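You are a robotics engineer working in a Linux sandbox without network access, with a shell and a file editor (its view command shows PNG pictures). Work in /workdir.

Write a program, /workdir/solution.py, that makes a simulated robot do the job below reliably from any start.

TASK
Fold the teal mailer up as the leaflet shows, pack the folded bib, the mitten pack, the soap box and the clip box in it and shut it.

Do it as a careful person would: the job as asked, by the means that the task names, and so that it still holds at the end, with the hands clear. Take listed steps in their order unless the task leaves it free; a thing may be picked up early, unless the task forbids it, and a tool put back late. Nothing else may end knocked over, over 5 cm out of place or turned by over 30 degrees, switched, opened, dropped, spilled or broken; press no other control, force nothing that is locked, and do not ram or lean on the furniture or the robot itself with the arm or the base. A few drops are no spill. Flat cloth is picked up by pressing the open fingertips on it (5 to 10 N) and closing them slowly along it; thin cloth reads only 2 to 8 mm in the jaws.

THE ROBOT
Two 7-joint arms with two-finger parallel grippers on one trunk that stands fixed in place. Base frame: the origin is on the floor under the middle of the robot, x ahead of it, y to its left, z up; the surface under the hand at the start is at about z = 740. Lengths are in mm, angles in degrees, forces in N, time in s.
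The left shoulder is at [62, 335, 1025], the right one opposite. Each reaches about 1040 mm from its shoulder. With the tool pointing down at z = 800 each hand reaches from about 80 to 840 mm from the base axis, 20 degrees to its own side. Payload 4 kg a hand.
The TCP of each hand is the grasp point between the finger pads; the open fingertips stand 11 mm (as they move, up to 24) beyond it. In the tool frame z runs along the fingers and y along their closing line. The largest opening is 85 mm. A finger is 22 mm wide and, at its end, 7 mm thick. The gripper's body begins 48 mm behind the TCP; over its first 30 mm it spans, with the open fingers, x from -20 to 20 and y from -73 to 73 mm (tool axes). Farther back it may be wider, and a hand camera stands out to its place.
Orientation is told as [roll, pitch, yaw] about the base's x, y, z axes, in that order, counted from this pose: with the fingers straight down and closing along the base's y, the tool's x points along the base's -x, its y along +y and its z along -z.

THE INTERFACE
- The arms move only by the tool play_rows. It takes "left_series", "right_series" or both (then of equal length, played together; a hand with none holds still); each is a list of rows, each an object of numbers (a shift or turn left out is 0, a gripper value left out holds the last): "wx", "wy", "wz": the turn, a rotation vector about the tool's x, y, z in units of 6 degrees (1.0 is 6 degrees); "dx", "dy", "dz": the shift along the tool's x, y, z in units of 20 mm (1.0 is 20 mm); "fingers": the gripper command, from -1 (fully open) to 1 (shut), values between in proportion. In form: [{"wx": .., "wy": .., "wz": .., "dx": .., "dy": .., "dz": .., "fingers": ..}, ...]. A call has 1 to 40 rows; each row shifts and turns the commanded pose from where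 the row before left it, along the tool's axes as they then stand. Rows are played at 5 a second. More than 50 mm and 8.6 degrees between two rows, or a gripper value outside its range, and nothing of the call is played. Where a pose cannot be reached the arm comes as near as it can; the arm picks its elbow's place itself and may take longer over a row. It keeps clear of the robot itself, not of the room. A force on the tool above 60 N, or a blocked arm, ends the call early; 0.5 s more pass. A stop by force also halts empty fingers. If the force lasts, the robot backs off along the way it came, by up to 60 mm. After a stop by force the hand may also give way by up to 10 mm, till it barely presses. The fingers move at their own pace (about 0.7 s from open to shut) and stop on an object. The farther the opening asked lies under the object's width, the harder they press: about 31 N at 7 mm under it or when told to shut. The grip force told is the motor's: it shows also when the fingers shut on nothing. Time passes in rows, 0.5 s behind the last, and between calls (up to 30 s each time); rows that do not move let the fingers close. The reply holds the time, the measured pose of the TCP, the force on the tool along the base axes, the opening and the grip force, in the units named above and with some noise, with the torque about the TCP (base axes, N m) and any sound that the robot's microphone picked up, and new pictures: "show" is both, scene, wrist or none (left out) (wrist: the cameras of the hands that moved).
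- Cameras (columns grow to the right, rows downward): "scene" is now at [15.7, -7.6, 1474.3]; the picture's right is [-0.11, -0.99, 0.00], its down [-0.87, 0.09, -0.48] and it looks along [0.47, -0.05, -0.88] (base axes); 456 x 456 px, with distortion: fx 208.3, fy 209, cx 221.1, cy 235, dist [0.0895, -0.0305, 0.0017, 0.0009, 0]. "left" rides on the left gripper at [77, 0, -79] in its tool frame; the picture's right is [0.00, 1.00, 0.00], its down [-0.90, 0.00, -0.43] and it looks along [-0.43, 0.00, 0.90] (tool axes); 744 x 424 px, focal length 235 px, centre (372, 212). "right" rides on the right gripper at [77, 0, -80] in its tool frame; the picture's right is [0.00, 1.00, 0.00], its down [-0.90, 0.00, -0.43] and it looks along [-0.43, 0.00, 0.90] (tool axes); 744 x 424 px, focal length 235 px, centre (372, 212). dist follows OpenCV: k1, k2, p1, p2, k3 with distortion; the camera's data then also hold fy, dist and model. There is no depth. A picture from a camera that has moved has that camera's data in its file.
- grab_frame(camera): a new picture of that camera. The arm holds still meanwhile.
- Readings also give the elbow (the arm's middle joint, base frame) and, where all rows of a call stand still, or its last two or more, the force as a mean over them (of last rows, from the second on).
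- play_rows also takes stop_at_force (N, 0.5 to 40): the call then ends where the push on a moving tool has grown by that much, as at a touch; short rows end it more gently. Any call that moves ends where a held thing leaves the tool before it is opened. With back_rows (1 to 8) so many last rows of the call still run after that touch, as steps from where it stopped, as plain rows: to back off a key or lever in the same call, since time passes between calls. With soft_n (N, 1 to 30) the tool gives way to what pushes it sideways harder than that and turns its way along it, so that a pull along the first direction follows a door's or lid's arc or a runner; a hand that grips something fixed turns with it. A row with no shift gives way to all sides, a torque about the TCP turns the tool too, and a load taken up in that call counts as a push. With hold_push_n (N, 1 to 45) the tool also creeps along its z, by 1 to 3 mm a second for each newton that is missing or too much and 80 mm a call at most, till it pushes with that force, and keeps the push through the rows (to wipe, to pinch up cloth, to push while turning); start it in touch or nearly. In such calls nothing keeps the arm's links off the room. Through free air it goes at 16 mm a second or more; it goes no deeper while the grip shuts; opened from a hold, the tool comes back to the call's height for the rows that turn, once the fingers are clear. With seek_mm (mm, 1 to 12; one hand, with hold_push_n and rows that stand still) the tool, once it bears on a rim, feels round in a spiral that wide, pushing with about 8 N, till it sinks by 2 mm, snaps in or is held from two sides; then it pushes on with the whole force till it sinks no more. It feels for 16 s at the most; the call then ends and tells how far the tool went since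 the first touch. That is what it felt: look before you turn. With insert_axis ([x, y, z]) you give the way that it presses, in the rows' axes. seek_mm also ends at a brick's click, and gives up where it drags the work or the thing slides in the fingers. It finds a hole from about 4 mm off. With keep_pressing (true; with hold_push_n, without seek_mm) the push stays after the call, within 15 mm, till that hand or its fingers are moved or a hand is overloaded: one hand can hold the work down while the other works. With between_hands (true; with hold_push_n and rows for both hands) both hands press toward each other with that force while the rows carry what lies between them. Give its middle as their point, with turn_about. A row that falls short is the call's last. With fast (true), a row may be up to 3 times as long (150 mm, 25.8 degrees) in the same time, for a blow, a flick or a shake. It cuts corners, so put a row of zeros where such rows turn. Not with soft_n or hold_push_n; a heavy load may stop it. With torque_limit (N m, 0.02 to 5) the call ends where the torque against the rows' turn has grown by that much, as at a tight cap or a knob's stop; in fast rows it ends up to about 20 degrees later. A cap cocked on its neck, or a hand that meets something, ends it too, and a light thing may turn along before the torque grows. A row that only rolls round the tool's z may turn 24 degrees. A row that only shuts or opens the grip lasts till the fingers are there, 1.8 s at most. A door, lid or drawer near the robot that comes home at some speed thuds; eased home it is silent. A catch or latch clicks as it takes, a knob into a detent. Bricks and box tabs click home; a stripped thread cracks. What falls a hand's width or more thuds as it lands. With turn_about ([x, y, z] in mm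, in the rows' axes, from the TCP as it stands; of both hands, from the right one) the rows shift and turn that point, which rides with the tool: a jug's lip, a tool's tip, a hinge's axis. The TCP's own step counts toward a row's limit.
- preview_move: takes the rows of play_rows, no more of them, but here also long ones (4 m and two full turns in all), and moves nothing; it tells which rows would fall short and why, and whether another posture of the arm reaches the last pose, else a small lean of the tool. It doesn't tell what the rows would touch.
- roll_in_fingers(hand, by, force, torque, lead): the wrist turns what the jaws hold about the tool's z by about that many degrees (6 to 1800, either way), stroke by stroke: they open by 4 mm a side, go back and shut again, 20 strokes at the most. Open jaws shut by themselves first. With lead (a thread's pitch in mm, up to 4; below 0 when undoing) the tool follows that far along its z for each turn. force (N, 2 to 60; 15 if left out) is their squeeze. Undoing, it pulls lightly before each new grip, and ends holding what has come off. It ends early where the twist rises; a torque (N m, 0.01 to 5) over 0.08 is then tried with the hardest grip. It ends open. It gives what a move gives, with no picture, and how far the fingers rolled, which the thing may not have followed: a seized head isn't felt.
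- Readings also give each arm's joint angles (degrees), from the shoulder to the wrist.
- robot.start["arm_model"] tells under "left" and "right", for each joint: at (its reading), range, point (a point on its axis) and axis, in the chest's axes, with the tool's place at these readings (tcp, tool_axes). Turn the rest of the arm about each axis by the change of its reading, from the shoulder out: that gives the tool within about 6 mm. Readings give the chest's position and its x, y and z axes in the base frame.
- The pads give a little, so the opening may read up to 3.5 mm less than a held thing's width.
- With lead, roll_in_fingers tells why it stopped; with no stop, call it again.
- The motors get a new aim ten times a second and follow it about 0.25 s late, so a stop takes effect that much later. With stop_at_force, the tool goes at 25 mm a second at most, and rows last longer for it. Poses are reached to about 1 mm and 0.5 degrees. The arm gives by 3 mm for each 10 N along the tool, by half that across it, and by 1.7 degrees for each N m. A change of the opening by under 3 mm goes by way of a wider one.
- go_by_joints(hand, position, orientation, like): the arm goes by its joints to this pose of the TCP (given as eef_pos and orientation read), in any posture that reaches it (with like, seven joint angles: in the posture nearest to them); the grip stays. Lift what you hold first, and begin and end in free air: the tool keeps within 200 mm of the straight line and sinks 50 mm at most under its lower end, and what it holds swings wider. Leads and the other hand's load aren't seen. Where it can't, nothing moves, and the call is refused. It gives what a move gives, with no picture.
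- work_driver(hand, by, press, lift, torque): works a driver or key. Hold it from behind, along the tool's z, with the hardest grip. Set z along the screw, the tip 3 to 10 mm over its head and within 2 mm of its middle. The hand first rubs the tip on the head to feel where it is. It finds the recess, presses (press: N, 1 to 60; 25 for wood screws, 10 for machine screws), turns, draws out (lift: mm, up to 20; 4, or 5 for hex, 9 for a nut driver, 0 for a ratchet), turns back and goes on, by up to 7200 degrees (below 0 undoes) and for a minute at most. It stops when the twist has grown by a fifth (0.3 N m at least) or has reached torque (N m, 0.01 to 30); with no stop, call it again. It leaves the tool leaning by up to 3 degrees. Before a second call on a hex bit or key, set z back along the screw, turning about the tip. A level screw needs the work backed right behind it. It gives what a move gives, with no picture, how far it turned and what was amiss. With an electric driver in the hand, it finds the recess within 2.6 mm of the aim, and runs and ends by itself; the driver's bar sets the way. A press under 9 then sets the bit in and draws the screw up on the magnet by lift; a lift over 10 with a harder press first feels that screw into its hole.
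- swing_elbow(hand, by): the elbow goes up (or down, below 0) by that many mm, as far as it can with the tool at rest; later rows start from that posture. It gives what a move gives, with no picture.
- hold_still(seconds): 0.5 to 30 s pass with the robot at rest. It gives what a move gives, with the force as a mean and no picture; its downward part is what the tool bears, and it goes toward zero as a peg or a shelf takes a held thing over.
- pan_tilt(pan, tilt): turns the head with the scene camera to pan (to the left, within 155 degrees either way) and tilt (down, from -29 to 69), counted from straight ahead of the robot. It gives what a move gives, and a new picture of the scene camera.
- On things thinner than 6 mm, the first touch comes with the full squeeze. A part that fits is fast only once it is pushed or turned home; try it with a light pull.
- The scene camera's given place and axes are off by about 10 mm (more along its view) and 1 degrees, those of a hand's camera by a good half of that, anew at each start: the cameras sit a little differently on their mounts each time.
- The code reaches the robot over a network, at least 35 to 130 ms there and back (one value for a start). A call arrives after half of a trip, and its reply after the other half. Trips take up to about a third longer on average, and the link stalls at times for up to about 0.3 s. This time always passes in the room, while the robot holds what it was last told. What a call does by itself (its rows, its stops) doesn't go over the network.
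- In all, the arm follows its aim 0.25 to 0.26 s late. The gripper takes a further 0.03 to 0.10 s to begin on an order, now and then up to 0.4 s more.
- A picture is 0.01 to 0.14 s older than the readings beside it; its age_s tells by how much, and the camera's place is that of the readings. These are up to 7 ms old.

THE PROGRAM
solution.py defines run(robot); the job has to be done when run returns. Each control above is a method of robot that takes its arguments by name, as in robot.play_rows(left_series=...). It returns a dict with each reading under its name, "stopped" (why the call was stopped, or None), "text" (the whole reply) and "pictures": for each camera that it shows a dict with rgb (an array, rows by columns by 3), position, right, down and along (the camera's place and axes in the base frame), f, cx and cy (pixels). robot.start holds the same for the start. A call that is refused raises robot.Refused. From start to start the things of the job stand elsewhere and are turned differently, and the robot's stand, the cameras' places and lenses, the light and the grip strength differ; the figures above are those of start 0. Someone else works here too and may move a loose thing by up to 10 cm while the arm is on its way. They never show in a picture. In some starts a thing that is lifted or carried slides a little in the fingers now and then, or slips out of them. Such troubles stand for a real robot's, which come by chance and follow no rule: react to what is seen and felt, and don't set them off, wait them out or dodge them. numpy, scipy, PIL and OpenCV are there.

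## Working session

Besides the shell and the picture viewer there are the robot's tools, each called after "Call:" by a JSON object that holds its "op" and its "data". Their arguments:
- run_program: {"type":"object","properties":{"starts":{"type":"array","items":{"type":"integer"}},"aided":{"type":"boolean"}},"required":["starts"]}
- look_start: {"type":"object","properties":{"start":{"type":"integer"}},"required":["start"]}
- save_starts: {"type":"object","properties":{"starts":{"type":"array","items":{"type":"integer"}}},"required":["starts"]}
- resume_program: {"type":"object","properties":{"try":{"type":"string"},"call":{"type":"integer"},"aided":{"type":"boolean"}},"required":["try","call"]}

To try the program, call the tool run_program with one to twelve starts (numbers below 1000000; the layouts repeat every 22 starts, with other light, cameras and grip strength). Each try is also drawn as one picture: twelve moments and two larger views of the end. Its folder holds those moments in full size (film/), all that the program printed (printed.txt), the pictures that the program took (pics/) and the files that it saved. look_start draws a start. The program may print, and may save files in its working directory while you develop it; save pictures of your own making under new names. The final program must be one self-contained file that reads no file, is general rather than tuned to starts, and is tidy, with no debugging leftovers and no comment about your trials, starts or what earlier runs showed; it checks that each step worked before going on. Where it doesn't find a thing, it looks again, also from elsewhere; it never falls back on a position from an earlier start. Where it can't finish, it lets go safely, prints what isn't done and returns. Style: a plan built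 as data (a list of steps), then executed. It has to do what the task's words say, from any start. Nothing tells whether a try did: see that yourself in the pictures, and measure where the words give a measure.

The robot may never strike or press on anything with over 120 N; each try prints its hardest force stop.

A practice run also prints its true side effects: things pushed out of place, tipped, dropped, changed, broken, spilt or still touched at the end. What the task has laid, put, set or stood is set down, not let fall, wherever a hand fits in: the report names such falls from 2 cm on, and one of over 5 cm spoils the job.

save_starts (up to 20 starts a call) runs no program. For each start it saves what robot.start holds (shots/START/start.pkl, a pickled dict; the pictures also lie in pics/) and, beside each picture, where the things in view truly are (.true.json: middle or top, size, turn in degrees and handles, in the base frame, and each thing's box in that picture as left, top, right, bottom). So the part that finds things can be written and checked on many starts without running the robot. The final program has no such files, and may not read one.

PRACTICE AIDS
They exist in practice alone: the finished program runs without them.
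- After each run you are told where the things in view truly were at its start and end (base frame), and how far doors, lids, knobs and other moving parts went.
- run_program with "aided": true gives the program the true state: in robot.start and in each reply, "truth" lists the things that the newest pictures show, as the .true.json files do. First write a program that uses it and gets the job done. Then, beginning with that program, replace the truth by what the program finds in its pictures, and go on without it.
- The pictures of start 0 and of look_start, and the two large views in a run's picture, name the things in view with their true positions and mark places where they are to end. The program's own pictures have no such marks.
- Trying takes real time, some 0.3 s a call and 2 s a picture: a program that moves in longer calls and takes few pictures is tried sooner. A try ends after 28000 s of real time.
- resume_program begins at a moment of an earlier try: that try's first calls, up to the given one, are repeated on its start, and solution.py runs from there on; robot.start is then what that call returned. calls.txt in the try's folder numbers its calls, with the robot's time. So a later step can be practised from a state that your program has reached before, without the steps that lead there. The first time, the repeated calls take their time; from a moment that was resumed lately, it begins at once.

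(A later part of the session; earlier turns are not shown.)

```bash
cd /workdir; cat src/d_paths.py src/f_plan.py
```

```text
# ---------------------------------------------------------------- hand paths on the mailer

BACK_CREASE = np.array([0, 60.5, CARD / 2])
ON_SIDE_WALL = To(np.array([107, -12, 64.6]), lean(0, 30, 0), 40)


def moved(to, *shift):
    return to._replace(tip=np.add(to.tip, shift))


def camera_at(u, v, z, bearing, tilt=0):
    """The open hand with its camera at this point."""
    turn = upright(bearing) @ rotation((0, 1, 0), tilt)
    return To(np.array([u, v, z]) - turn @ [77, 0, -90], turn, 85)


def pitched(to, angle):
    """A waypoint carried along as the mailer's front is raised about the back crease."""
    turn = rotation((-1, 0, 0), angle)
    return To(BACK_CREASE + turn @ (to.tip - BACK_CREASE), turn @ to.turn, pace=8)


def behind(name, angles, spot, turn):
    """The shut fingertips bearing on the outer face of a panel, at a spot of the flat blank."""
    normal = folded(angles)[name][0][:, 2]
    corner = 11 * abs(turn[:, 0] @ normal) + 7 * abs(turn[:, 1] @ normal)
    return To(on_card(name, angles, [*spot, 0]) - normal * corner, turn, 0)


def under_front_edge(angle, depth=16, width=50):
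    """Open jaws whose lower finger is a ramp under the front edge, raised about the back crease."""
    turn = lean(-90, 30, 180)
    edge = BACK_CREASE + rotation((-1, 0, 0), angle) @ [80, -183.5, 0]
    return To(edge + turn[:, 2] * depth + np.array([0, cos(30), sin(30)]) * (width / 2 - 1), turn, width, 12)


def on_front_wall(base, wall):
    """Jaws on the front wall, with base and wall at these angles from the table."""
    crease = BACK_CREASE + rotation((-1, 0, 0), base) @ [80, -121, 0]
    return To(crease + rotation((-1, 0, 0), wall) @ [0, -40, 0], lean(-90, 90 - wall, 180))


def astride_front_wall(angle, u, width):
    """Upright jaws astride the front wall, the outer pad bearing on its edge."""
    edge = on_card('front', {'front': angle}, [u, -123, 0])
    return To(edge + [0, width / 2, -26], upright(0), width, 8)


def push_back_wall(angle, angles):
    """The finger takes the lid by its far edge and slides down toward the wall; past 143 it only presses down."""
    turn = lean(ramp(angle, [40, 70], [-8, 0]), ramp(angle, [110, 135], [45, 30]), 90)
    if angle < 90:
        edge = on_card('tuck', {'back': angle}, [45, 298, 0])
        return To(edge + [-14, ramp(angle - angles['back'], [0, 8], [32, 14]), -24], turn, 0)
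    to = behind('tuck', {'back': min(angle, 143)}, (35, ramp(angle, [105, 135], [272, 110])), turn)
    return to if angle <= 143 else moved(to, 0, (143 - angle) / 6, 143 - angle)._replace(pace=3)


def push_back_ear(angle, angles):
    stages = [-15, 40, 80, 120, 150]
    turn = lean(ramp(angle, stages, [12, -10, -35, -60, -75]), ramp(angle, stages, [52, 52, 44, 33, 31]),
                ramp(angle, stages, [195, 205, 215, 225, 230]))
    return behind('right back ear', {'back': angles['back'], 'right back ear': angle},
                  (143, ramp(angle, [50, 120], [82.5, 98.5])), turn)


def push_front_ear(angle, angles):
    return behind('right front ear', {'front': angles['front'], 'right front ear': angle}, (143, -98.5),
                  upright(ramp(angle, [60, 160], [200, 250])))


def push_side(angle, angles=None):
    spot = (ramp(angle, [8, 30], [224, 213.5]), ramp(angle, [22, 45], [-40, -28]))
    return behind('right outer', {'right outer': angle}, spot, lean(0, ramp(angle, [20, 80], [50, 25]), 180))


def astride_side(inner, outer, z, pace=6, tilt=0):
    """Open jaws astride the side wall, with the faces of their pads at these u; then leant out about the outer tip."""
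    width = outer - inner
    return To(np.array([outer - width / 2 * cos(tilt), 0, z + width / 2 * sin(tilt)]), lean(0, tilt, 270), width, pace)


def roll_down(angle):
    """The inner finger keeps on the inner wall as that swings down from level."""
    return astride_side(96.5 - 52 * cos(angle) - CARD / 2 * sin(angle), 106,
                        64 - 52 * sin(angle) + CARD / 2 * cos(angle))


# The way in to a side wall that is still straight, and to one that has been rolled but has sprung open.
TO_STRAIGHT_SIDE = [astride_side(*stop) for stop in (
    (230, 280, 75, 30), (170, 220, 75, 30), (130, 180, 100, 30), (90, 140, 105), (65, 115, 90), (58, 108, 70))]
TO_SPRUNG_SIDE = [astride_side(*stop, tilt=25) for stop in (
    (90, 175, 110, 30), (90, 175, 35, 12), (50, 135, 40), (23, 108, 50), (58, 108, 50))]


def push_wing(angle, angles):
    """The lid gives way a little, first forward and then backward, as the wing is pushed round."""
    stages = [-15, 60, 110, 160]
    turn = lean(ramp(angle, stages, [25, 10, -35, -75]), ramp(angle, stages, [35, 35, 32, 30]),
                ramp(angle, stages, [200, 205, 205, 215]))
    giving = {'back': ramp(angle, [-10, 10, 90, 130], [90, 92, 92, 88]), 'right wing': angle,
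              'lid': ramp(angle, [-10, 15, 60, 90, 150], [0, 9, 8, 3, -7])}
    return behind('right wing', giving, (ramp(angle, [60, 120], [136.4, 132.4]), 182), turn)


def press_tuck(angle):
    """The fingertips press on the tuck flap's edge, and on its face once it hangs down."""
    giving = {'back': ramp(angle, [90, 140], [89, 86]), 'lid': ramp(angle, [40, 90, 150], [3, 0, -4]), 'tuck': angle}
    if angle <= 90:
        tip = on_card('tuck', giving, [38, 298, CARD / 2]) + [0, 0, CARD / 2 * sin(angle)]
    else:
        tip = on_card('tuck', giving, [38, ramp(angle, [90, 120], [278, 284]), 0]) + [0, -20, 0]
    return To(tip, upright(292), 40, 5)


def on_lid(angle, width, tilt):
    """Jaws astride the tuck crease, leant toward the front, with the rear fingertip on the lid."""
    rear = on_card('lid', {'back': 90, 'lid': angle}, [35, ramp(angle, [25, 50], [222, 206.3]), CARD / 2])
    return To(rear - np.array([0, cos(tilt), sin(tilt)]) * width / 2, lean(270, tilt, 180), width, 5)


def leading_lid(angle):
    return on_lid(angle, 85, ramp(angle, [0, 30], [0, -20]))


def pinching_lid(angle, tuck):
    """The fingertips keep their spots on the lid and on the tuck flap, equally far from the crease."""
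    return on_lid(angle, 70 * cos(tuck / 2) + CARD * sin(tuck / 2), angle + tuck / 2 - 90)


# How a crease is bent past its mark, so that it springs back to it. The hand comes in by the `entry` offsets, follows
# the path from `first` to `over` degrees, stays some seconds, goes back to `leave` and off by `exit`.
Bend = namedtuple('Bend', 'path first entry over seconds leave exit rest least')
BENDS = {
    'back': Bend(push_back_wall, 90, [(170, -70, 90), (120, 0, 20)], 160, 60, 80, (170, -10, 30), 91, 84),
    'back ear': Bend(push_back_ear, -40, [(70, 18, 90), (40, 18, 5), (0, 18, 0)], 163, 15, 85, (20, -20, 90), 95, 82),
    'front ear': Bend(push_front_ear, -24, [(0, 0, 90)], 152, 15, 75, (10, 0, 90), 89, 82),
    'wing': Bend(push_wing, -25, [(70, 12, 80), (40, 12, 5), (0, 12, 0)], 160, 15, 75, (50, -10, 60), 95, 86),
}


# ---------------------------------------------------------------- the plan

PLAN = [
    ('find the mailer and the goods', Job.survey),
    ('set aside goods that lie in the way', Job.clear_way),
    ('slide the blank to the table edge', Job.slide_blank),
    ('calibrate the hand cameras', Job.calibrate),
    ('crease the front and back walls', Job.crease_walls),
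    ('stand the back and front walls up', Job.stand_walls),
    ('fold the left back ear in', Job.bend, 'left', 'back ear'),
    ('fold the left front ear in', Job.bend, 'left', 'front ear'),
    ('pass the front wall to the left hand', Job.hand_over, 'left'),
    ('fold the right back ear in', Job.bend, 'right', 'back ear'),
    ('fold the right front ear in', Job.bend, 'right', 'front ear'),
    ('raise the right side wall', Job.raise_side, 'right'),
    ('pass the front wall to the right hand', Job.hand_over, 'right'),
    ('raise the left side wall', Job.raise_side, 'left'),
    ('roll the left side wall in', Job.roll_side, 'left'),
    ('pass the front wall to the left hand', Job.hand_over, 'left'),
    ('roll the right side wall in', Job.roll_side, 'right'),
    ('let go of the front wall', Job.let_go, 'left'),
    *((f'pack the {name}', Job.pack, name) for name in SLOTS),
    ('hold the front wall', Job.hold_front, 'right', 55),
    ('fold the left wing in', Job.bend, 'left', 'wing'),
    ('let go of the front wall', Job.let_go, 'right'),
    ('hold the front wall', Job.hold_front, 'left', 60),
    ('fold the right wing in', Job.bend, 'right', 'wing'),
    ('bend the tuck flap', Job.bend_tuck),
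    ('let go of the front wall', Job.let_go, 'left'),
    ('shut the lid', Job.shut_lid),
]


def run(robot):
    job = Job(robot)
    for index, (what, step, *arguments) in enumerate(PLAN):
        try:
            step(job, *arguments)
        except Trouble as trouble:
            print(f'Could not {what}: {trouble}.')
            print('Not done:', '; '.join(entry[0] for entry in PLAN[index:]))
            break
    else:
        print('The mailer is folded, packed and shut.')
    try:
        job.clear_hands()
    except Trouble as trouble:
        print(f'Could not take the hands clear: {trouble}.')
```

```bash
cd /workdir; sed -n 1,350p src/e_steps.py
```

```text
# ---------------------------------------------------------------- the steps

WORK_V = 510
SURVEY = [(230, 400, 400, 270), (230, 600, 380, 270)]
SURVEY_AGAIN = [(420, 450, 380, 240), (130, 640, 330, 200)]
LOOKOUTS = [(170, -40, 380, 270), (190, -90, 350, 215, 10)]
CALIBRATION = [(30, 40, 250, 180, 20), (130, 190, 300, 90, 10), (120, -60, 230, 270)]
OVERHEAD = (0, -70, 300, 270)
FROM_BEHIND = [(130, 170, 270, 90, 10), (170, 130, 260, 120)]
PARKED = To(np.array([310, 0, 290]), upright(180))
FINGER_ROOM = [np.array([(-u, near), (u, near), (u, far), (-u, far)])
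               for u, near, far in ((275, -70, 10), (205, 0, 140))]
SIDE_PANELS = ('outer', 'top', 'inner', 'front ear', 'back ear')
LANE = 270
CELL = 4.0
TABLE_GRID = grid(np.arange(-760, 760, CELL), np.arange(150, 1000, CELL), 0)
SEEN = 0.21

# How a good goes in: the jaws close across it (0) or along it (90), with the hand at one of some leans and the
# fingertips so high on it. It is set down at a spot, so far over the floor as the fingers need to clear the goods
# beside it, and pushed on to its place, where the gripper would not fit.
Slot = namedtuple('Slot', 'jaws leans grip_z spot gap place')
SLOTS = {
    'folded bib': Slot(0, (10, 20), 6.5, (-26, 3), 0, (-59, 3)),
    'mitten pack': Slot(0, (10, 20), 6.5, (26, 3), 0, (60, 3)),
    'soap box': Slot(90, (18,), 8, (1, 27), 13.5, (1, 27)),
    'clip box': Slot(90, (0, 10), 8, (1, -20), 12, (1, -20)),
}
Grasp = namedtuple('Grasp', 'hand jaws lean span to')


def outline_of(name):
    return np.array([(-1, -1), (1, -1), (1, 1), (-1, 1)]) * GOODS[name][:2] / 2


def corners(name, place):
    return laid(place, np.c_[outline_of(name), np.zeros(4)])


def covered(shapes):
    """The cells of the table under some convex outlines, each at its place."""
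    cells = np.zeros(TABLE_GRID.shape[:2], np.uint8)
    for place, outline in shapes:
        points = laid(place, np.c_[outline, np.zeros(len(outline))]) - TABLE_GRID[0, 0]
        cv2.fillConvexPoly(cells, np.round(points[:, :2] / CELL).astype(np.int32), 1)
    return cells > 0


def distance_to(cells):
    return cv2.distanceTransform((~cells).astype(np.uint8), cv2.DIST_L2, 5) * CELL


def hand_cloud(width):
    shares = np.linspace(0, 1, 9)[:, None, None, None]
    return np.concatenate([(part[:, None] * shares + part * (1 - shares)).reshape(-1, 3)
                           for part in gripper_parts(width)])


class Job:
    """What is known of the scene, and the steps that work on it."""

    def __init__(self, robot):
        self.body, self.card = Body(robot), Card()
        self.lenses = {hand: np.zeros(7) for hand in HANDS}
        self.place, self.angles, self.locked = np.zeros(3), {}, set()
        self.edge, self.station, self.bare, self.room = None, None, None, None
        self.goods, self.grips, self.carrier = {}, {}, None

    # ------------------------------------------------------------ looking

    def tool(self, hand, place=None):
        return Tool(self.body, hand, self.place if place is None else place, mirrored=hand == 'left')

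    @property
    def headroom(self):
        return max(150, on_card('tuck', {'back': self.angles.get('back', 0)}, [0, 298, 0])[2] + 50)

    @property
    def bench(self):
        """The frame that the hands keep their ways in: the mailer's, or the station's while the blank lies flat."""
        return self.place if self.angles else self.station

    def view(self, hand, spot=None):
        if spot:
            self.tool(hand, (*self.place[:2], self.bench[2])).fly(camera_at(*spot), self.headroom)
        return View(self.body, hand, self.lenses)

    def park(self, hand):
        tool = self.tool(hand, self.bench)
        if np.linalg.norm(tool.tip - PARKED.tip) > 80:
            tool.fly(PARKED, self.headroom)

    def survey_views(self, spots):
        for spot in spots:
            for hand in HANDS:
                self.tool(hand, (0, 0, 0)).fly(camera_at(*spot), max(230, self.headroom))
            yield from (self.view(hand) for hand in HANDS)

    def fitted(self, views, place, expected):
        """Takes over the mailer's place and angles from the views, if they bear them out."""
        angles = {**self.angles, **expected}
        free = [name for name in PANELS if name in angles and name not in self.locked]
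        for name in free:
            if name in expected:
                low = min(self.angles.get(name, 0), angles[name] - 20) - 10
                angles[name] = self.card.scan(views, place, angles, name, low, angles[name] + 30)
            elif name in ('back', 'lid'):
                angles[name] = self.card.scan(views, place, angles, name, angles[name] - 20, angles[name] + 20)
        place, angles = self.card.fit(views, place, angles, free)
        support = self.card.support(views, place, angles)
        if len(support) < 60 or support.mean() < 0.6:
            return False
        self.place, self.angles = place, angles
        return True

    def inspect(self, hand, expected=None, spots=LOOKOUTS):
        """Looks at the mailer for its place and angles; `expected` has guesses for creases that were just bent."""
        views, expected = [], expected or {}
        for spot in spots:
            views.append(self.view(hand, spot))
            if self.fitted(views, self.place, expected):
                return
            guess = self.card.search(views, self.place, {**self.angles, **expected}, 112, 32)
            if self.fitted(views, guess, expected):
                return
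        raise Trouble('the mailer is not to be made out')

    def find_blank(self, views):
        middle = teal_middle(views)
        if middle is None:
            return False
        guesses = [self.card.search(views, np.r_[laid((*middle[:2], angle), [0, -70, 0])[:2], angle], {}, 32, 16)
                   for angle in range(0, 360, 30)]
        place = max(guesses, key=lambda guess: self.card.support(views, guess, {}).mean())
        self.place, _ = self.card.fit(views, place, {}, lenses=self.lenses, reaches=(8, 4, 2))
        self.edge = table_edge(views, self.place)
        return self.edge is not None and self.card.support(views, self.place, {}).mean() > 0.75

    def find_goods(self, views, names):
        """Notes where these goods lie; tells whether all were found."""
        found = {name: find_good(views, name, (self.place[0], 600), np.array([520, 340])) for name in names}
        self.goods.update({name: place for name, (place, score) in found.items() if score > SEEN})
        return all(score > SEEN for _, score in found.values())

    def survey(self):
        views = []
        for spots in (SURVEY, SURVEY_AGAIN):
            views += self.survey_views(spots)
            if self.find_blank(views) and self.find_goods(views, GOODS):
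                self.bare = self.table_top(views)
                return
        raise Trouble('the mailer, the table edge or one of the goods is not to be found')

    def table_top(self, views):
        """The cells of the mailer's table that hold nothing but the mailer and the goods."""
        ours = covered([(self.place, panel.outline) for panel in PANELS.values()]
                       + [(place, outline_of(name)) for name, place in self.goods.items()])
        top = bare_table(views, TABLE_GRID) | (distance_to(ours) < 24)
        top &= seen_from(self.edge, TABLE_GRID)[..., 1] > 0
        labels = cv2.connectedComponents(cv2.medianBlur(top.astype(np.uint8), 3), connectivity=4)[1]
        return labels == np.median(labels[ours & top])

    def calibrate(self):
        """Finds the hand cameras' errors from views of the flat blank from all sides."""
        self.inspect('right')
        views = []
        for hand in HANDS:
            self.park(other(hand))
            views += [self.view(hand, spot) for spot in LOOKOUTS[:1] + CALIBRATION]
        self.park('right')
        self.place, _ = self.card.fit(views, self.place, {}, lenses=self.lenses, reaches=(6, 3, 2, 1.5))
        if self.card.support(views, self.place, {}).mean() < 0.8:
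            raise Trouble('the views of the blank do not agree')

    # ------------------------------------------------------------ bringing the blank to the table edge

    def by_edge(self, u, depth):
        """The place at this u that lies square to the table's edge and so far in from it."""
        along = (u - laid(self.edge, [0, depth, 0])[0]) / cos(self.edge[2])
        return np.r_[laid(self.edge, [along, depth, 0])[:2], self.edge[2]]

    def work_place(self, station):
        return self.by_edge(station[0], max(60, 83 + WORK_V - station[1]))

    def room_left(self, station):
        """For each cell of the table, how far it is from all that the blank and the fingers will sweep."""
        swing = wrap(self.place[2] - station[2])
        stops = [station + [*(self.place - station)[:2], swing], station + [0, 0, swing], station,
                 self.work_place(station)]
        return distance_to(covered([(place, panel.outline) for first, last in zip(stops, stops[1:])
                                    for place in np.linspace(first, last, 16) for panel in PANELS.values()]
                                   + [(stops[-1], outline) for outline in FINGER_ROOM]))

    def in_the_way(self, room):
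        return [name for name, place in self.goods.items() if (room[covered([(place, outline_of(name))])] < 10).any()]

    def clear_way(self):
        """Picks the station at the table's edge, and sets goods aside that the work there would touch."""
        stations = [self.by_edge(u, 83) for u in (0, -20, 20, -40, 40)]
        self.station = min(stations, key=lambda station: len(self.in_the_way(self.room_left(station))))
        self.room = self.room_left(self.station)
        for _ in range(8):
            names = self.in_the_way(self.room)
            if not names:
                return
            self.set_aside(names[0])
        raise Trouble('goods are still in the way')

    def slide_blank(self):
        """Shifts and turns the blank, stroke by stroke, till its front wall overhangs the table's edge."""
        for _ in range(26):
            swing, shift = wrap(self.station[2] - self.place[2]), (self.station - self.place)[:2]
            off = abs(seen_from(self.station, [*self.place[:2], 0])[:2]) / [12, 5]
            if off.max() > (1 if abs(swing) < 3 else 4):
                self.stroke(0, np.r_[shift * min(1, 140 / np.linalg.norm(shift)), 0])
            elif abs(swing) >= 3:
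                self.stroke(-132 * np.sign(swing), np.r_[0, 0, swing / np.ceil(abs(swing) / 24)])
            else:
                return
        raise Trouble('the blank does not come to the table edge')

    def stroke(self, u, change):
        """Drags the blank under the open fingertips, set down at this u. They slip, so they go farther than it."""
        first, last = (laid(place, [u, 0, CARD]) for place in (self.place, self.place + change))
        hand = HANDS[int(first[0] + last[0] > 0)]
        bearing = 270 + self.station[2]
        if u:
            easy = 165 if hand == 'right' else 15
            bearing = easy + wrap(self.place[2] + change[2] / 2 - easy, 180)
        slip = (last - first) * (0.19 + 1.5 / np.linalg.norm(last - first))
        start = To(first - slip, upright(bearing - 0.75 * change[2]), 85)
        self.park(other(hand))
        tool = Tool(self.body, hand)
        tool.fly(start, self.headroom)
        self.body.origin[2] += (self.bear_on(tool, start, 10) - CARD) / 2
        tool.press(10, To([*(last + slip)[:2], tool.tip[2]], upright(bearing + 0.75 * change[2]), pace=6), WAIT, WAIT)
        tool.rise(230)
        self.place = self.place + change
        self.inspect(hand, spots=[None, *LOOKOUTS])

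    @staticmethod
    def bear_on(tool, spot, force, keep=False):
        """Comes down on a spot and presses there. Gives the height of the touch."""
        tool.go(moved(spot, 0, 0, 14))
        if not tool.touch(moved(spot, 0, 0, -10).tip, 6):
            raise Trouble('the fingertips met nothing')
        height = tool.tip[2]
        tool.press(force, keep=keep)
        return height

    def pin(self, hand, spot, force):
        tool = self.tool(hand)
        tool.fly(moved(spot, 30, 0, 0), self.headroom)
        tool.go(moved(spot, 0, 0, 50))
        self.bear_on(tool, spot, force, keep=True)

    def unpin(self, hand):
        tool = self.tool(hand)
        tool.go(To(tool.tip + [0, 0, 15], pace=5), To(tool.tip + [60, 0, 90]))

    # ------------------------------------------------------------ folding

    def crease_walls(self):
        """With the back wall pinned, tips the base up by the front wall; lays it down again with that wall upright."""
        left, right = self.tool('left'), self.seize_front_edge()
        right.go(*(on_front_wall(angle, angle) for angle in sweep(60, 100, 6)))
        right.go(*(on_front_wall(angle, max(angle, 90)) for angle in sweep(100, 46, 6)))
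        left.rise(120)
        left.go(To([300, 60, 200]))
        right.go(*(on_front_wall(angle, 90) for angle in sweep(46, 6, 6)))
        self.place = self.work_place(self.station)
        right = self.tool('right')
        right.go(on_front_wall(6, 90)._replace(pace=8), on_front_wall(0, 90)._replace(pace=6),
                 *(on_front_wall(0, angle) for angle in [*sweep(90, 115, 6), *sweep(115, 62, 6)]))
        self.pin('left', To([203, 0, CARD], upright(0), 85), 22)
        right.go(To(width=40), WAIT, WAIT, To(on_front_wall(0, 62).tip + np.array([0, -cos(62), sin(62)]) * 70))
        self.inspect('right', {'back': 36, 'front': 57})
        if self.angles['back'] < 24 or self.angles['front'] < 42:
            raise Trouble('the front and back walls have not taken their creases')

    def seize_front_edge(self):
        for _ in range(3):
            self.slide_blank()
            pinned = self.place
            self.pin('left', To([92, 98, CARD], lean(90, 15, 90), 85), 18)
            self.inspect('right')
            right = self.tool('right')
            if np.hypot(*(self.place - pinned)[:2]) < 6:
                start = under_front_edge(0)
                right.fly(moved(start, 0, -15, 60), self.headroom)
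                right.go(moved(start, 0, -15, 60)._replace(pace=30), moved(start, 0, -8, 0),
                         *map(under_front_edge, sweep(0, 58, 4)), under_front_edge(59, 22, 25),
                         on_front_wall(60, 60)._replace(width=4))
                if 2 < right.grip() < 6:
                    return right
                right.go(To(width=50), WAIT, moved(under_front_edge(58), 0, -60, 40))
            self.tool('left').rise(120)
            self.inspect('right', {'back': 0})
        raise Trouble('the front wall is not to be seized')

    def bend(self, hand, crease):
        name, bend = crease if crease in PANELS else f'{hand} {crease}', BENDS[crease]
        for extra in (0, 4, 8):
            tool, angles = self.tool(hand), self.angles
            first, over = min(angles.get(name, 0), bend.first), bend.over + extra
            entry = [moved(bend.path(first, angles), *offset) for offset in bend.entry]
            tool.fly(entry[0], self.headroom)
            tool.go(*entry, *(bend.path(angle, angles) for angle in sweep(first, over, 5)))
            self.body.dwell(bend.seconds * (1 + extra / 4))
            tool.go(*(bend.path(angle, angles)._replace(pace=30) for angle in sweep(over, bend.leave, 6)),
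                    moved(bend.path(bend.leave, angles), *bend.exit))
            self.inspect(hand, {name: bend.rest})
            if self.angles[name] >= bend.least:
                return
        raise Trouble(f'the {name} crease springs back')

    def stand_walls(self):
        """Stands the back wall up, and leaves the right hand holding the front wall."""
        self.bend('right', 'back')
        self.angles.update({'left back ear': -22, 'right back ear': -22})
        self.hold_front('right', 75)
        self.unpin('left')

    def hold_front(self, hand, u):
        """Grips the front wall and holds it upright."""
        for _ in range(3):
            tool, angle = self.tool(hand), min(self.angles['front'], 90)
            width = ramp(angle, [45, 85], [62, 34])
            start = moved(astride_front_wall(angle, u, width), 0, -15, 0)._replace(pace=20)
            tool.fly(start, self.headroom)
            tool.go(moved(start, 0, 0, 50)._replace(pace=30), start)
            if angle < 85:
                tool.go(*(astride_front_wall(step, u, 40) for step in sweep(angle, 90, 7)),
                        astride_front_wall(90, u, 20), WAIT)
            held = astride_front_wall(90, u, CARD)
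            tool.go(held)
            if 1.5 < tool.grip() < 5:
                home = self.work_place(self.station)
                if self.locked and not self.grips and (abs(self.place - home) > [40, 20, 8]).any():
                    self.place = home
                    self.tool(hand).go(held._replace(width=None))
                self.grips[hand], self.angles['front'] = self.tool(hand).put(held), 90
                return
            tool.go(To(width=36), WAIT, WAIT)
            self.inspect(hand, {'front': angle})
        raise Trouble('the front wall is not to be gripped')

    def let_go(self, hand):
        tool = self.tool(hand)
        tool.go(To(width=36), WAIT, WAIT)
```

```bash
cd /workdir; sed -n 351,680p src/e_steps.py; cat dev/dbg.py
```

```text
        del self.grips[hand]
        tool.rise(130)
        self.inspect(hand)

    def hand_over(self, hand):
        self.hold_front(hand, 75)
        self.let_go(other(hand))

    def raise_side(self, hand):
        """The holding hand tips the mailer up so that a finger gets under the side flap, which it pushes upright."""
        name, holder = f'{hand} outer', Tool(self.body, other(hand), self.place)
        held = self.grips[other(hand)]
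        held = To(seen_from(self.place, held.tip), holder.axes.T @ held.turn)
        for extra in (0, 8, 16):
            tool, start = self.tool(hand), push_side(6)
            tool.fly(moved(start, 40, 0, 90), self.headroom)
            holder.go(*(pitched(held, angle) for angle in sweep(0, 25, 5)))
            tool.go(moved(start, 40, 0, 90), moved(start, 25, 0, 0)._replace(pace=20), start._replace(pace=10),
                    *map(push_side, sweep(6, 25, 5)))
            holder.go(*(pitched(held, angle) for angle in sweep(25, 0, 5)))
            tool.go(*map(push_side, [*sweep(25, 102 + extra, 5), *sweep(102 + extra, 45, 7)]),
                    moved(push_side(45), 40, 0, 10), moved(push_side(45), 60, 0, 80))
            self.inspect(hand, {name: 44})
            if self.angles[name] > 32:
                return
        raise Trouble(f'the {hand} side wall does not come up')

    def true_back_wall(self, hand):
        """Nudges the lid from behind till the back wall stands nearly square; past square it would bar the roll."""
        turn = lean(0, 20, 180)
        for angle in (91, 94, 98, 103):
            if self.angles['back'] >= 86:
                return
            tool = self.tool(hand)
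            start = moved(behind('tuck', self.angles, (70, 272), turn), 0, 35, 0)
            end = behind('tuck', {'back': angle}, (70, 276), turn)
            tool.fly(moved(start, 130, 0, 20), self.headroom)
            tool.go(moved(start, 130, 0, 20), start, end._replace(pace=8), moved(end, 0, 50, 0),
                    moved(end, 160, 50, 20))
            self.inspect(hand, {'back': 88})
        if self.angles['back'] < 84:
            raise Trouble('the back wall does not stay square')

    def roll_side(self, hand, entry=TO_STRAIGHT_SIDE):
        """Rolls the side wall in over the ears and locks it."""
        self.true_back_wall(hand)
        names = [f'{hand} {name}' for name in SIDE_PANELS]
        square = dict.fromkeys(['front', 'back', *names], 89.7)
        for _ in range(3):
            tool = self.tool(hand)
            tool.fly(entry[0], self.headroom)
            tool.go(*entry, astride_side(58, 108, 50), *map(roll_down, (40, 50, 60, 70)), WAIT, WAIT)
            seated = self.seat_tabs(tool)
            views = [self.view(hand, LOOKOUTS[0])]
            place, angles = self.card.fit(views, self.place, {**self.angles, **square, 'lid': 0}, ['lid'])
            if seated and self.card.support(views, place, angles, names[:3]).mean() > 0.65:
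                self.place, self.angles = place, angles
                self.locked.update(square)
                return
            entry = TO_SPRUNG_SIDE
        raise Trouble(f'the {hand} side wall does not lock')

    @staticmethod
    def seat_tabs(tool):
        """Squeezes a rolled wall, draws its tabs down into their slots and presses on its top. Tells if it sank."""
        for lift in (14, 17, 20):
            tool.go(astride_side(79, 107, 9, 3), WAIT, WAIT, WAIT, astride_side(83, 106, 10, 3), WAIT,
                    astride_side(95, 105, lift, 3), WAIT, WAIT)
            if 7.5 < tool.grip() < 12:
                tool.go(To([100, 0, lift - 9], pace=2), WAIT, WAIT, To([100, 0, lift - 3], pace=3))
                break
            tool.go(To(width=28), WAIT, WAIT)
        tool.go(To(width=30), WAIT, WAIT, To([100, 0, 85]), To(width=0), WAIT, WAIT)
        for force in (25, 32, 40):
            tool.go(To([100, 0, 74]))
            seated = tool.touch([100, 0, 50], force) and abs(tool.tip[2] - 65.5) < 2
            if seated:
                break
        tool.rise(130)
        return seated

    # ------------------------------------------------------------ the goods

    def blocked(self, to, name):
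        """Whether a hand at this waypoint would touch another good or the mailer."""
        blocks = [(place, GOODS[good].length / 2, GOODS[good].width / 2, GOODS[good].height)
                  for good, place in self.goods.items() if good != name]
        if self.locked:
            blocks += [(self.place, 110, 66, 66), ((*laid(self.place, [0, 60, 0])[:2], self.place[2]), 150, 18, 240)]
        cloud = to.tip + hand_cloud(to.width) @ to.turn.T
        return any((abs(seen_from(place, cloud)) < np.add(sizes, 3)).all(1).any() for place, *sizes in blocks)

    def grasp_at(self, name, hand, jaws, tilt, bearing):
        good, place = GOODS[name], self.goods[name]
        bearing = place[2] + jaws + 180 * round((bearing - place[2] - jaws) / 180)
        span, height = good.length if jaws else good.width, max(SLOTS[name].grip_z, 3.5 + 11 * abs(sin(tilt)))
        return Grasp(hand, jaws, tilt, span,
                     To(np.r_[place[:2], height], lean(bearing, tilt, bearing), min(85, span + 18)))

    def grasp(self, name, all_jaws, leans):
        """The first of these grasps that is free and in easy reach, or None."""
        hand = HANDS[int(seen_from(self.bench, [*self.goods[name][:2], 0])[0] > 0)]
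        easy = 150 if hand == 'right' else 30
        for tilt, jaws, bearing in product(leans, all_jaws, (easy, easy + 180)):
            grasp = self.grasp_at(name, hand, jaws, tilt, bearing)
            tip, turn, width, _ = grasp.to
            if not self.blocked(grasp.to, name) and self.body.reaches(
                    hand, [*self.lane_to(hand, tip - 80 * turn[:, 2]), tip], turn, width):
                return grasp
        return None

    def lane_to(self, hand, point):
        """A way to a point from beside the mailer, round its lid."""
        side, (u, v, z) = 1 if hand == 'right' else -1, seen_from(self.bench, point)
        return list(laid(self.bench, [(side * LANE, -30, z), (side * max(LANE, side * u), v, z), (u, v, z)]))

    def look_for(self, name):
        """Finds a good again that is not where it was."""
        for hand in HANDS:
            self.retire(hand)
        views = []
        for spots in (SURVEY, SURVEY_AGAIN):
            views += self.survey_views(spots)
            if self.find_goods(views, [name]):
                return
        raise Trouble(f'the {name} is not to be found')

    def retire(self, hand):
        """Brings a hand back beside the mailer, if it is out behind it."""
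        tool = Tool(self.body, hand)
        if self.tool(hand, self.bench).tip[1] > 40:
            tool.go(*map(To, self.lane_to(hand, [*tool.tip[:2], max(tool.tip[2], 80)])[::-1]))

    def holds(self, grasp):
        return abs(self.body.width(grasp.hand) - grasp.span) < 6

    def pick(self, name, all_jaws, leans):
        """Lifts a good and brings it beside the mailer. Gives the grasp, or None if no such grasp is to be had."""
        for _ in range(8):
            grasp = self.grasp(name, all_jaws, leans)
            if grasp is None:
                return None
            self.park(other(grasp.hand))
            self.retire(grasp.hand)
            tool, (tip, turn, _, _) = Tool(self.body, grasp.hand), grasp.to
            lane = self.lane_to(grasp.hand, tip - 80 * turn[:, 2])
            tool.fly(To(lane[0], turn, 85), 150 if abs(self.tool(grasp.hand).tip[0]) > 200 else self.headroom)
            tool.go(*map(To, lane))
            known = self.goods[name]
            place, score = find_good([self.view(grasp.hand)], name, known, np.array([125, 125]))
            there = score > SEEN / 2 and np.hypot(*(place - known)[:2]) < 14 and abs(wrap(place[2] - known[2], 180)) < 10
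            if not there and score < SEEN:
                self.look_for(name)
                continue
            self.goods[name] = place
            if not there:
                continue
            grasp = self.grasp_at(name, *grasp[:3], np.degrees(np.arctan2(turn[1, 0], turn[0, 0])))
            tool.go(moved(grasp.to, *-30 * turn[:, 2]))
            if not tool.go(grasp.to._replace(pace=5), stop_at_force=6):
                tool.grip(grasp.span)
            self.carrier = grasp.hand
            tool.go(To(tool.tip - 45 * turn[:, 2], pace=10))
            if self.holds(grasp):
                tool.go(*(To(point, pace=20) for point in self.lane_to(grasp.hand, tool.tip)[1::-1]))
            if self.holds(grasp):
                return grasp
            self.carrier = None
        raise Trouble(f'the {name} is not to be picked up')

    def set_down(self, tool, tip):
        tool.go(To(tip, pace=5), WAIT, stop_at_force=4)
        tool.go(To(width=min(85, tool.width + 9)), WAIT, WAIT, WAIT, To(tool.tip + [0, 0, 25], pace=8))
        self.carrier = None

    def free_spot(self, hand, name):
        side = 1 if hand == 'right' else -1
        free = np.minimum(self.room, distance_to(~self.bare))
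        for good, place in self.goods.items():
            if good != name:
                free = np.minimum(free, np.linalg.norm(TABLE_GRID[..., :2] - place[:2], axis=-1) - 55)
        away = np.linalg.norm(TABLE_GRID - laid(self.station, [side * 340, 90, 0]), axis=-1)
        best = np.unravel_index(np.argmax(np.where(away < 200, np.minimum(free, 62) - 0.04 * away, -99)), free.shape)
        if free[best] < 40:
            raise Trouble(f'there is no room to set the {name} aside')
        return TABLE_GRID[best]

    def set_aside(self, name):
        """Puts a good down at a free spot, turned so that it is easy to pack from there."""
        grasp = self.pick(name, (0, 90), (0, 12, -12, 24, -24))
        if grasp is None:
            raise Trouble(f'the {name} is out of reach')
        tool, spot = Tool(self.body, grasp.hand), self.free_spot(grasp.hand, name)
        bearing = 90 if grasp.jaws != SLOTS[name].jaws else 180 * (grasp.hand == 'right')
        tool.go(*self.body.glide(grasp.hand, spot + [0, 0, 50], lean(bearing, grasp.lean, bearing)))
        if self.holds(grasp):
            self.set_down(tool, spot + [0, 0, grasp.to.tip[2]])
            self.goods[name] = np.r_[spot[:2], bearing - grasp.jaws]
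        else:
            self.carrier = None
            self.look_for(name)

    def in_mailer(self, hand, name):
        """Looks into the mailer for a good; gives its place in the mailer's frame, or None."""
        view = self.view(hand, OVERHEAD)
        self.fitted([view], self.place, {})
        place, score = find_good([view], name, self.place, np.array([95, 60]), CARD)
        if score < SEEN:
            return None
        self.goods[name] = place
        return np.r_[seen_from(self.place, [*place[:2], 0])[:2], place[2] - self.place[2]]

    def pack(self, name):
        slot = SLOTS[name]
        for _ in range(5):
            grasp = self.pick(name, [slot.jaws], slot.leans)
            if grasp is None:
                self.set_aside(name)
                continue
            hand, tool = grasp.hand, Tool(self.body, grasp.hand)
            beside = Tool(self.body, hand, self.place).put(To([*seen_from(self.place, tool.tip)[:2], 100],
                                                              lean(270, grasp.lean, 270)))
            tool.go(*self.body.glide(hand, beside.tip, beside.turn))
            if self.holds(grasp):
                self.inspect(hand, spots=[None])
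                tool = Tool(self.body, hand, self.place)
                tool.go(To([slot.spot[0], min(slot.spot[1], 0), 90], lean(270, grasp.lean, 270), pace=35),
                        To([*slot.spot, 84]), WAIT, To([*slot.spot, 52], pace=16))
            if self.holds(grasp):
                self.set_down(tool, [*slot.spot, CARD + grasp.to.tip[2] + slot.gap])
                tool.go(To([slot.spot[0], -10, 110]))
            self.carrier = None
            place = self.in_mailer(hand, name)
            if place is not None:
                break
            self.look_for(name)
        else:
            raise Trouble(f'the {name} does not get into the mailer')
        if slot.spot != slot.place:
            place = self.push_out(name, place)
        if place is None or (abs(corners(name, place)[:, :2] - [0, 4]) > [91, 56]).any():
            raise Trouble(f'the {name} does not lie right in the mailer')
        for hand in HANDS:
            self.park(hand)

    def push_out(self, name, place):
        """Pushes a good out to its side of the mailer, which the other hand holds down. Gives its new place."""
        goal = SLOTS[name].place[0]
        side, hand = np.sign(goal), HANDS[goal > 0]
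        self.park(hand)
        self.pin(other(hand), ON_SIDE_WALL, 10)
        for _ in range(3):
            tool, v = Tool(self.body, hand, self.place), np.clip(place[1], -20, 12)
            start = To([side * (min(side * corners(name, place)[:, 0]) - 17), v, CARD + 6], lean(270, 10, 270), 0, 5)
            end = start._replace(tip=[goal - side * (GOODS[name].width / 2 + 11), v, CARD + 6])
            tool.fly(moved(start, 0, -30, 0), self.headroom)
            tool.go(moved(start, 0, 0, 70)._replace(pace=30))
            if not tool.go(start, stop_at_force=5):
                tool.go(end, WAIT, WAIT, moved(end, -6 * side, 0, 0))
            tool.go(To([tool.tip[0], -10, 110]))
            place = self.in_mailer(hand, name)
            if place is None or (goal - place[0]) * side < 2.5:
                break
        self.unpin(other(hand))
        return place

    # ------------------------------------------------------------ shutting

    def bend_tuck(self):
        """Tips the tuck flap over by its edge. It is bent no further than it needs, as its spring holds the lid."""
        for _ in range(3):
            tool = self.tool('right')
            edge = To(on_card('tuck', self.angles, [38, 298, CARD / 2]), upright(292), 40)
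            tool.fly(moved(edge, 60, -20, 50), self.headroom)
            tool.go(moved(edge, 0, 0, 12))
            if tool.touch(moved(edge, 0, 0, -10).tip, 5):
                edge = To(tool.tip, pace=4)
                tool.press(9, WAIT, WAIT, moved(edge, 0, -26, 0))
                tool.go(moved(edge, 0, -30, -16)._replace(pace=3), WAIT, WAIT, *map(press_tuck, sweep(45, 122, 6)),
                        *(press_tuck(angle)._replace(pace=30) for angle in sweep(122, 50, 6)))
            self.inspect('right', {'tuck': 59})
            if self.angles['tuck'] > 40:
                return
        raise Trouble('the tuck flap does not bend')

    def shut_lid(self):
        """Leads the lid down with the tuck flap held in, presses it home, and presses the front wall against it."""
        for _ in range(3):
            self.pin('left', ON_SIDE_WALL._replace(tip=ON_SIDE_WALL.tip * [1, 0, 1], width=85), 20)
            self.inspect('right', {'tuck': 62})
            tool, first = self.tool('right'), min(self.angles['lid'], 58)
            start, halfway = moved(leading_lid(first), 0, 5, 5), max(first, 50)
            tool.fly(start._replace(turn=upright(180)), self.headroom)
            tool.go(moved(start, 0, 0, 50)._replace(pace=30))
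            jammed = tool.go(start, *map(leading_lid, sweep(first, halfway, 5)),
                             *(pinching_lid(halfway, tuck) for tuck in sweep(40, 118, 10)),
                             *(pinching_lid(angle, 118) for angle in sweep(halfway, 72, 4)), on_lid(72, 48, 15),
                             *(on_lid(angle, 85, 15) for angle in sweep(72, 86, 4)), stop_at_force=15)
            home = not jammed and tool.touch(moved(on_lid(90, 85, 15), 0, 0, -10).tip, 10)
            if home:
                tool.go(on_lid(91, 85, 15), on_lid(91, 39, 15), WAIT, WAIT, WAIT, on_lid(91, 85, 15))
                self.angles['tuck'] = 88
            tool.go(To(tool.tip + [0, 0, 12], width=85, pace=2), To(tool.tip + [0, 0, 30], pace=6))
            tool.rise(200)
            self.unpin('left')
            self.inspect('right', {'lid': 90 if home else 40}, FROM_BEHIND)
            if self.angles['lid'] > 86:
                return
        raise Trouble('the lid stands ajar')

    # ------------------------------------------------------------ ending

    def clear_hands(self):
        """Sets down what is carried, lets go of the mailer and takes both hands up and away."""
        if self.carrier:
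            tool = Tool(self.body, self.carrier)
            self.set_down(tool, [*tool.tip[:2], 6])
        for hand in HANDS:
            self.tool(hand).go(To(width=max(36, self.body.width(hand))), WAIT, WAIT)
        for hand in HANDS:
            self.tool(hand).rise(200)
            self.park(hand)


import pickle, time, sys, traceback
np.set_printoptions(suppress=True, precision=1, linewidth=200)
ARM_MODEL={'left': {'at': [-0.33, 15.91, -32.97, 84.52, 8.66, 82.13, 147.18], 'range': [[-175.0, 175.0], [-126.0, 126.0], [-175.0, 175.0], [2.0, 145.0], [-175.0, 175.0], [-117.0, 117.0], [-175.0, 175.0]], 'point': [[60.0, 330.0, -128.4], [60.0, 335.4, 0.0], [117.6, 342.1, 202.3], [171.9, 337.0, 405.6], [342.1, 219.7, 378.0], [430.2, 162.7, 363.5], [430.1, 162.6, 196.0]], 'axis': [[0.0, 0.0, -1.0], [-0.0057, 1.0, 0.0], [0.2741, 0.0016, 0.9617], [0.5186, 0.8419, -0.1492], [0.8324, -0.537, -0.137], [0.5421, 0.8403, 0.0], [0.0, 0.0001, -1.0]], 'slides': [False, False, False, False, False, False, False], 'tcp': [430.1, 162.6, 54.0], 'tool_axes': [[-1.0, 0.0001, 0.0], [0.0001, 1.0, 0.0001], [0.0, 0.0001, -1.0]]}, 'right': {'at': [-28.29, 29.45, -64.08, 83.18, 26.46, 83.59, 144.27], 'range': [[-175.0, 175.0], [-126.0, 126.0], [-175.0, 175.0], [2.0, 145.0], [-175.0, 175.0], [-117.0, 117.0], [-175.0, 175.0]], 'point': [[60.0, -330.0, -128.4], [57.5, -334.7, 0.0], [145.5, -389.4, 183.2], [233.5, -433.6, 369.2], [398.7, -308.0, 349.1], [484.2, -246.4, 337.5], [484.4, -246.2, 170.0]], 'axis': [[0.0, 0.0, 1.0], [0.474, 0.8805, 0.0], [-0.4329, 0.233, -0.8708], [-0.4825, 0.7561, 0.4422], [-0.8075, -0.5796, 0.11], [-0.5832, 0.8123, -0.0008], [-0.0018, -0.0003, 1.0]], 'slides': [False, False, False, False, False, False, False], 'tcp': [484.6, -246.2, 28.0], 'tool_axes': [[-1.0, 0.0011, -0.0018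], [0.0011, 1.0, 0.0003], [0.0018, 0.0003, -1.0]]}}
class Snap:
    """what a View needs, for offline use"""
    def __init__(s, reading, origin): s.reading, s.origin = reading, origin
    def call(s, *a, **k): return s.reading
    measured, width, pose = Body.measured, Body.width, Body.pose
DEV = dict(n=0, last=0, job=None, log=None, shots=[], truth={})
def log(*a):
    if DEV['log']: print(*a, file=DEV['log'], flush=True)
def ab(n):
    n = n.replace('wall top', 'top').replace('lid wing', 'wing').replace(' wall', '').replace(' flap', '')
    return n
def short(n): return ''.join(w[0] for w in n.split()).upper() if ' ' in n else n[:2].capitalize()
def tplace(t):
    c = t.get('centre') or t.get('middle'); return np.array([-c[1], c[0], wrap(t['yaw'] + 90)])
def instrument():
    call, fitted, view_init = Body.call, Job.fitted, View.__init__
    def logged(s, control, **a):
        try: r = call(s, control, **a)
        finally: DEV['n'] += 1
        if control != 'grab_frame':
            DEV['last'] = DEV['n']; job = DEV['job']
            h = a.get('hand') or ('left' if 'left_series' in a else 'right')
            if control != 'hold_still' and job:
                t = job.tool(h)
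                extra = ' | '.join(l for l in r['text'].split('\n') if not re.match(r'(left_|right_|time_s|chest|head|left joints|right joints)', l))[:160]
                log(f"{DEV['n']} {r['time_s']:.0f}s {control[:4]} {h[0]} tip{t.tip} F{t.force} w{t.width} j7 {r[h+'_joint angles'][6]:.0f} oF{job.tool(other(h)).force} {extra}")
        else:
            DEV['truth'] = {t['name']: t for t in r.get('truth', [])}
            job = DEV['job']
            keep = {k: v for k, v in r.items() if k != 'pictures'}; keep['pictures'] = {a['camera']: r['pictures'][a['camera']]}
            pickle.dump(dict(hand=a['camera'], reading=keep, origin=s.origin, place=job.place, angles=dict(job.angles), locked=set(job.locked), lenses=dict(job.lenses), goods=dict(job.goods)), open(f"v{DEV['n']:03d}.pkl", 'wb'))
        return r
    def logfit(s, views, place, expected):
        t0 = time.time(); ok = fitted(s, views, place, expected); T = DEV['truth']
        sup = s.card.support(views, s.place, s.angles)
        true = {ab(n[12:]): t['now'] for n, t in T.items() if 'now' in t}
        text = ' '.join(f"{short(n)}={s.angles.get(n,0):.0f}" + (f"/{true[n]:.0f}" if n in true else '') for n in PANELS
                        if (n in s.angles and n not in s.locked) or (n in true and abs(true[n] - s.angles.get(n, 0)) > 4))
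        err = s.place - tplace(T['teal mailer']) if 'teal mailer' in T else ''
        log(f"   {DEV['n']} FIT {ok} sup {sup.mean() if len(sup) else 0:.2f}/{len(sup)} {s.place} err{err} t{T.get('teal mailer',{}).get('tilt','')} {text} ({time.time()-t0:.1f}s)")
        return ok
    Body.call, Job.fitted = logged, logfit
    global find_good
    fg = find_good
    def logfind(views, name, *a):
        place, score = fg(views, name, *a); T = DEV['truth']
        err = ''
        if name in T and place is not None: err = place - tplace(T[name]); err[2] = wrap(err[2], 180)
        log(f"   {DEV['n']} GOOD {name} {place} {score:.2f} err{err}"); return place, score
    find_good = logfind
def dev_run(robot, last=None, state=None, plan=None):
    DEV['log'] = open('log.txt', 'w'); instrument(); t0 = time.time()
    robot.start.setdefault('arm_model', ARM_MODEL)
    job = Job(robot); first = 0
    if state:
        d = pickle.load(open(state, 'rb')); first = d['index']; DEV['n'] = DEV['last'] = d['last']
        job.__dict__.update(d['job']); job.body.__dict__.update(d['body'])
        job.grips = {h: To(*g) for h, g in job.grips.items()}
    DEV['job'] = job; plan = plan or PLAN
    for index, (what, step, *arguments) in list(enumerate(plan))[first:last]:
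        J = {k: v for k, v in job.__dict__.items() if k not in ('body', 'card')}; J['grips'] = {h: tuple(g) for h, g in job.grips.items()}
        pickle.dump(dict(index=index, last=DEV['last'], job=J, body={k: getattr(job.body, k) for k in ('origin', 'aim', 'opening')}), open(f's{index:02d}.pkl', 'wb'))
        log(f"STEP {index} {what} call {DEV['last']} real {time.time()-t0:.0f}s")
        try: step(job, *arguments)
        except Trouble as e:
            log('TROUBLE', e); print(index, what, 'TROUBLE', e); break
        except Exception:
            log(traceback.format_exc()); print(index, what, traceback.format_exc()[-600:]); break
    else:
        print('done', f'{time.time()-t0:.0f}s')
        if last is None and plan is PLAN: job.clear_hands()
def peek(job, text='', cam='scene', keys=None):
    r = job.body.robot.grab_frame(camera=cam); DEV['n'] += 1
    T = {ab(t['name'][12:]): t['now'] for t in r.get('truth', []) if 'now' in t and t['name'].startswith('teal')}
    P = [tplace(t) for t in r.get('truth', []) if t['name'] == 'teal mailer']
    log(f"   {DEV['n']} PEEK {text}", ' '.join(f'{short(n)}={a}' for n, a in T.items() if not keys or any(k in n for k in keys)), P[0] if P else '')
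```

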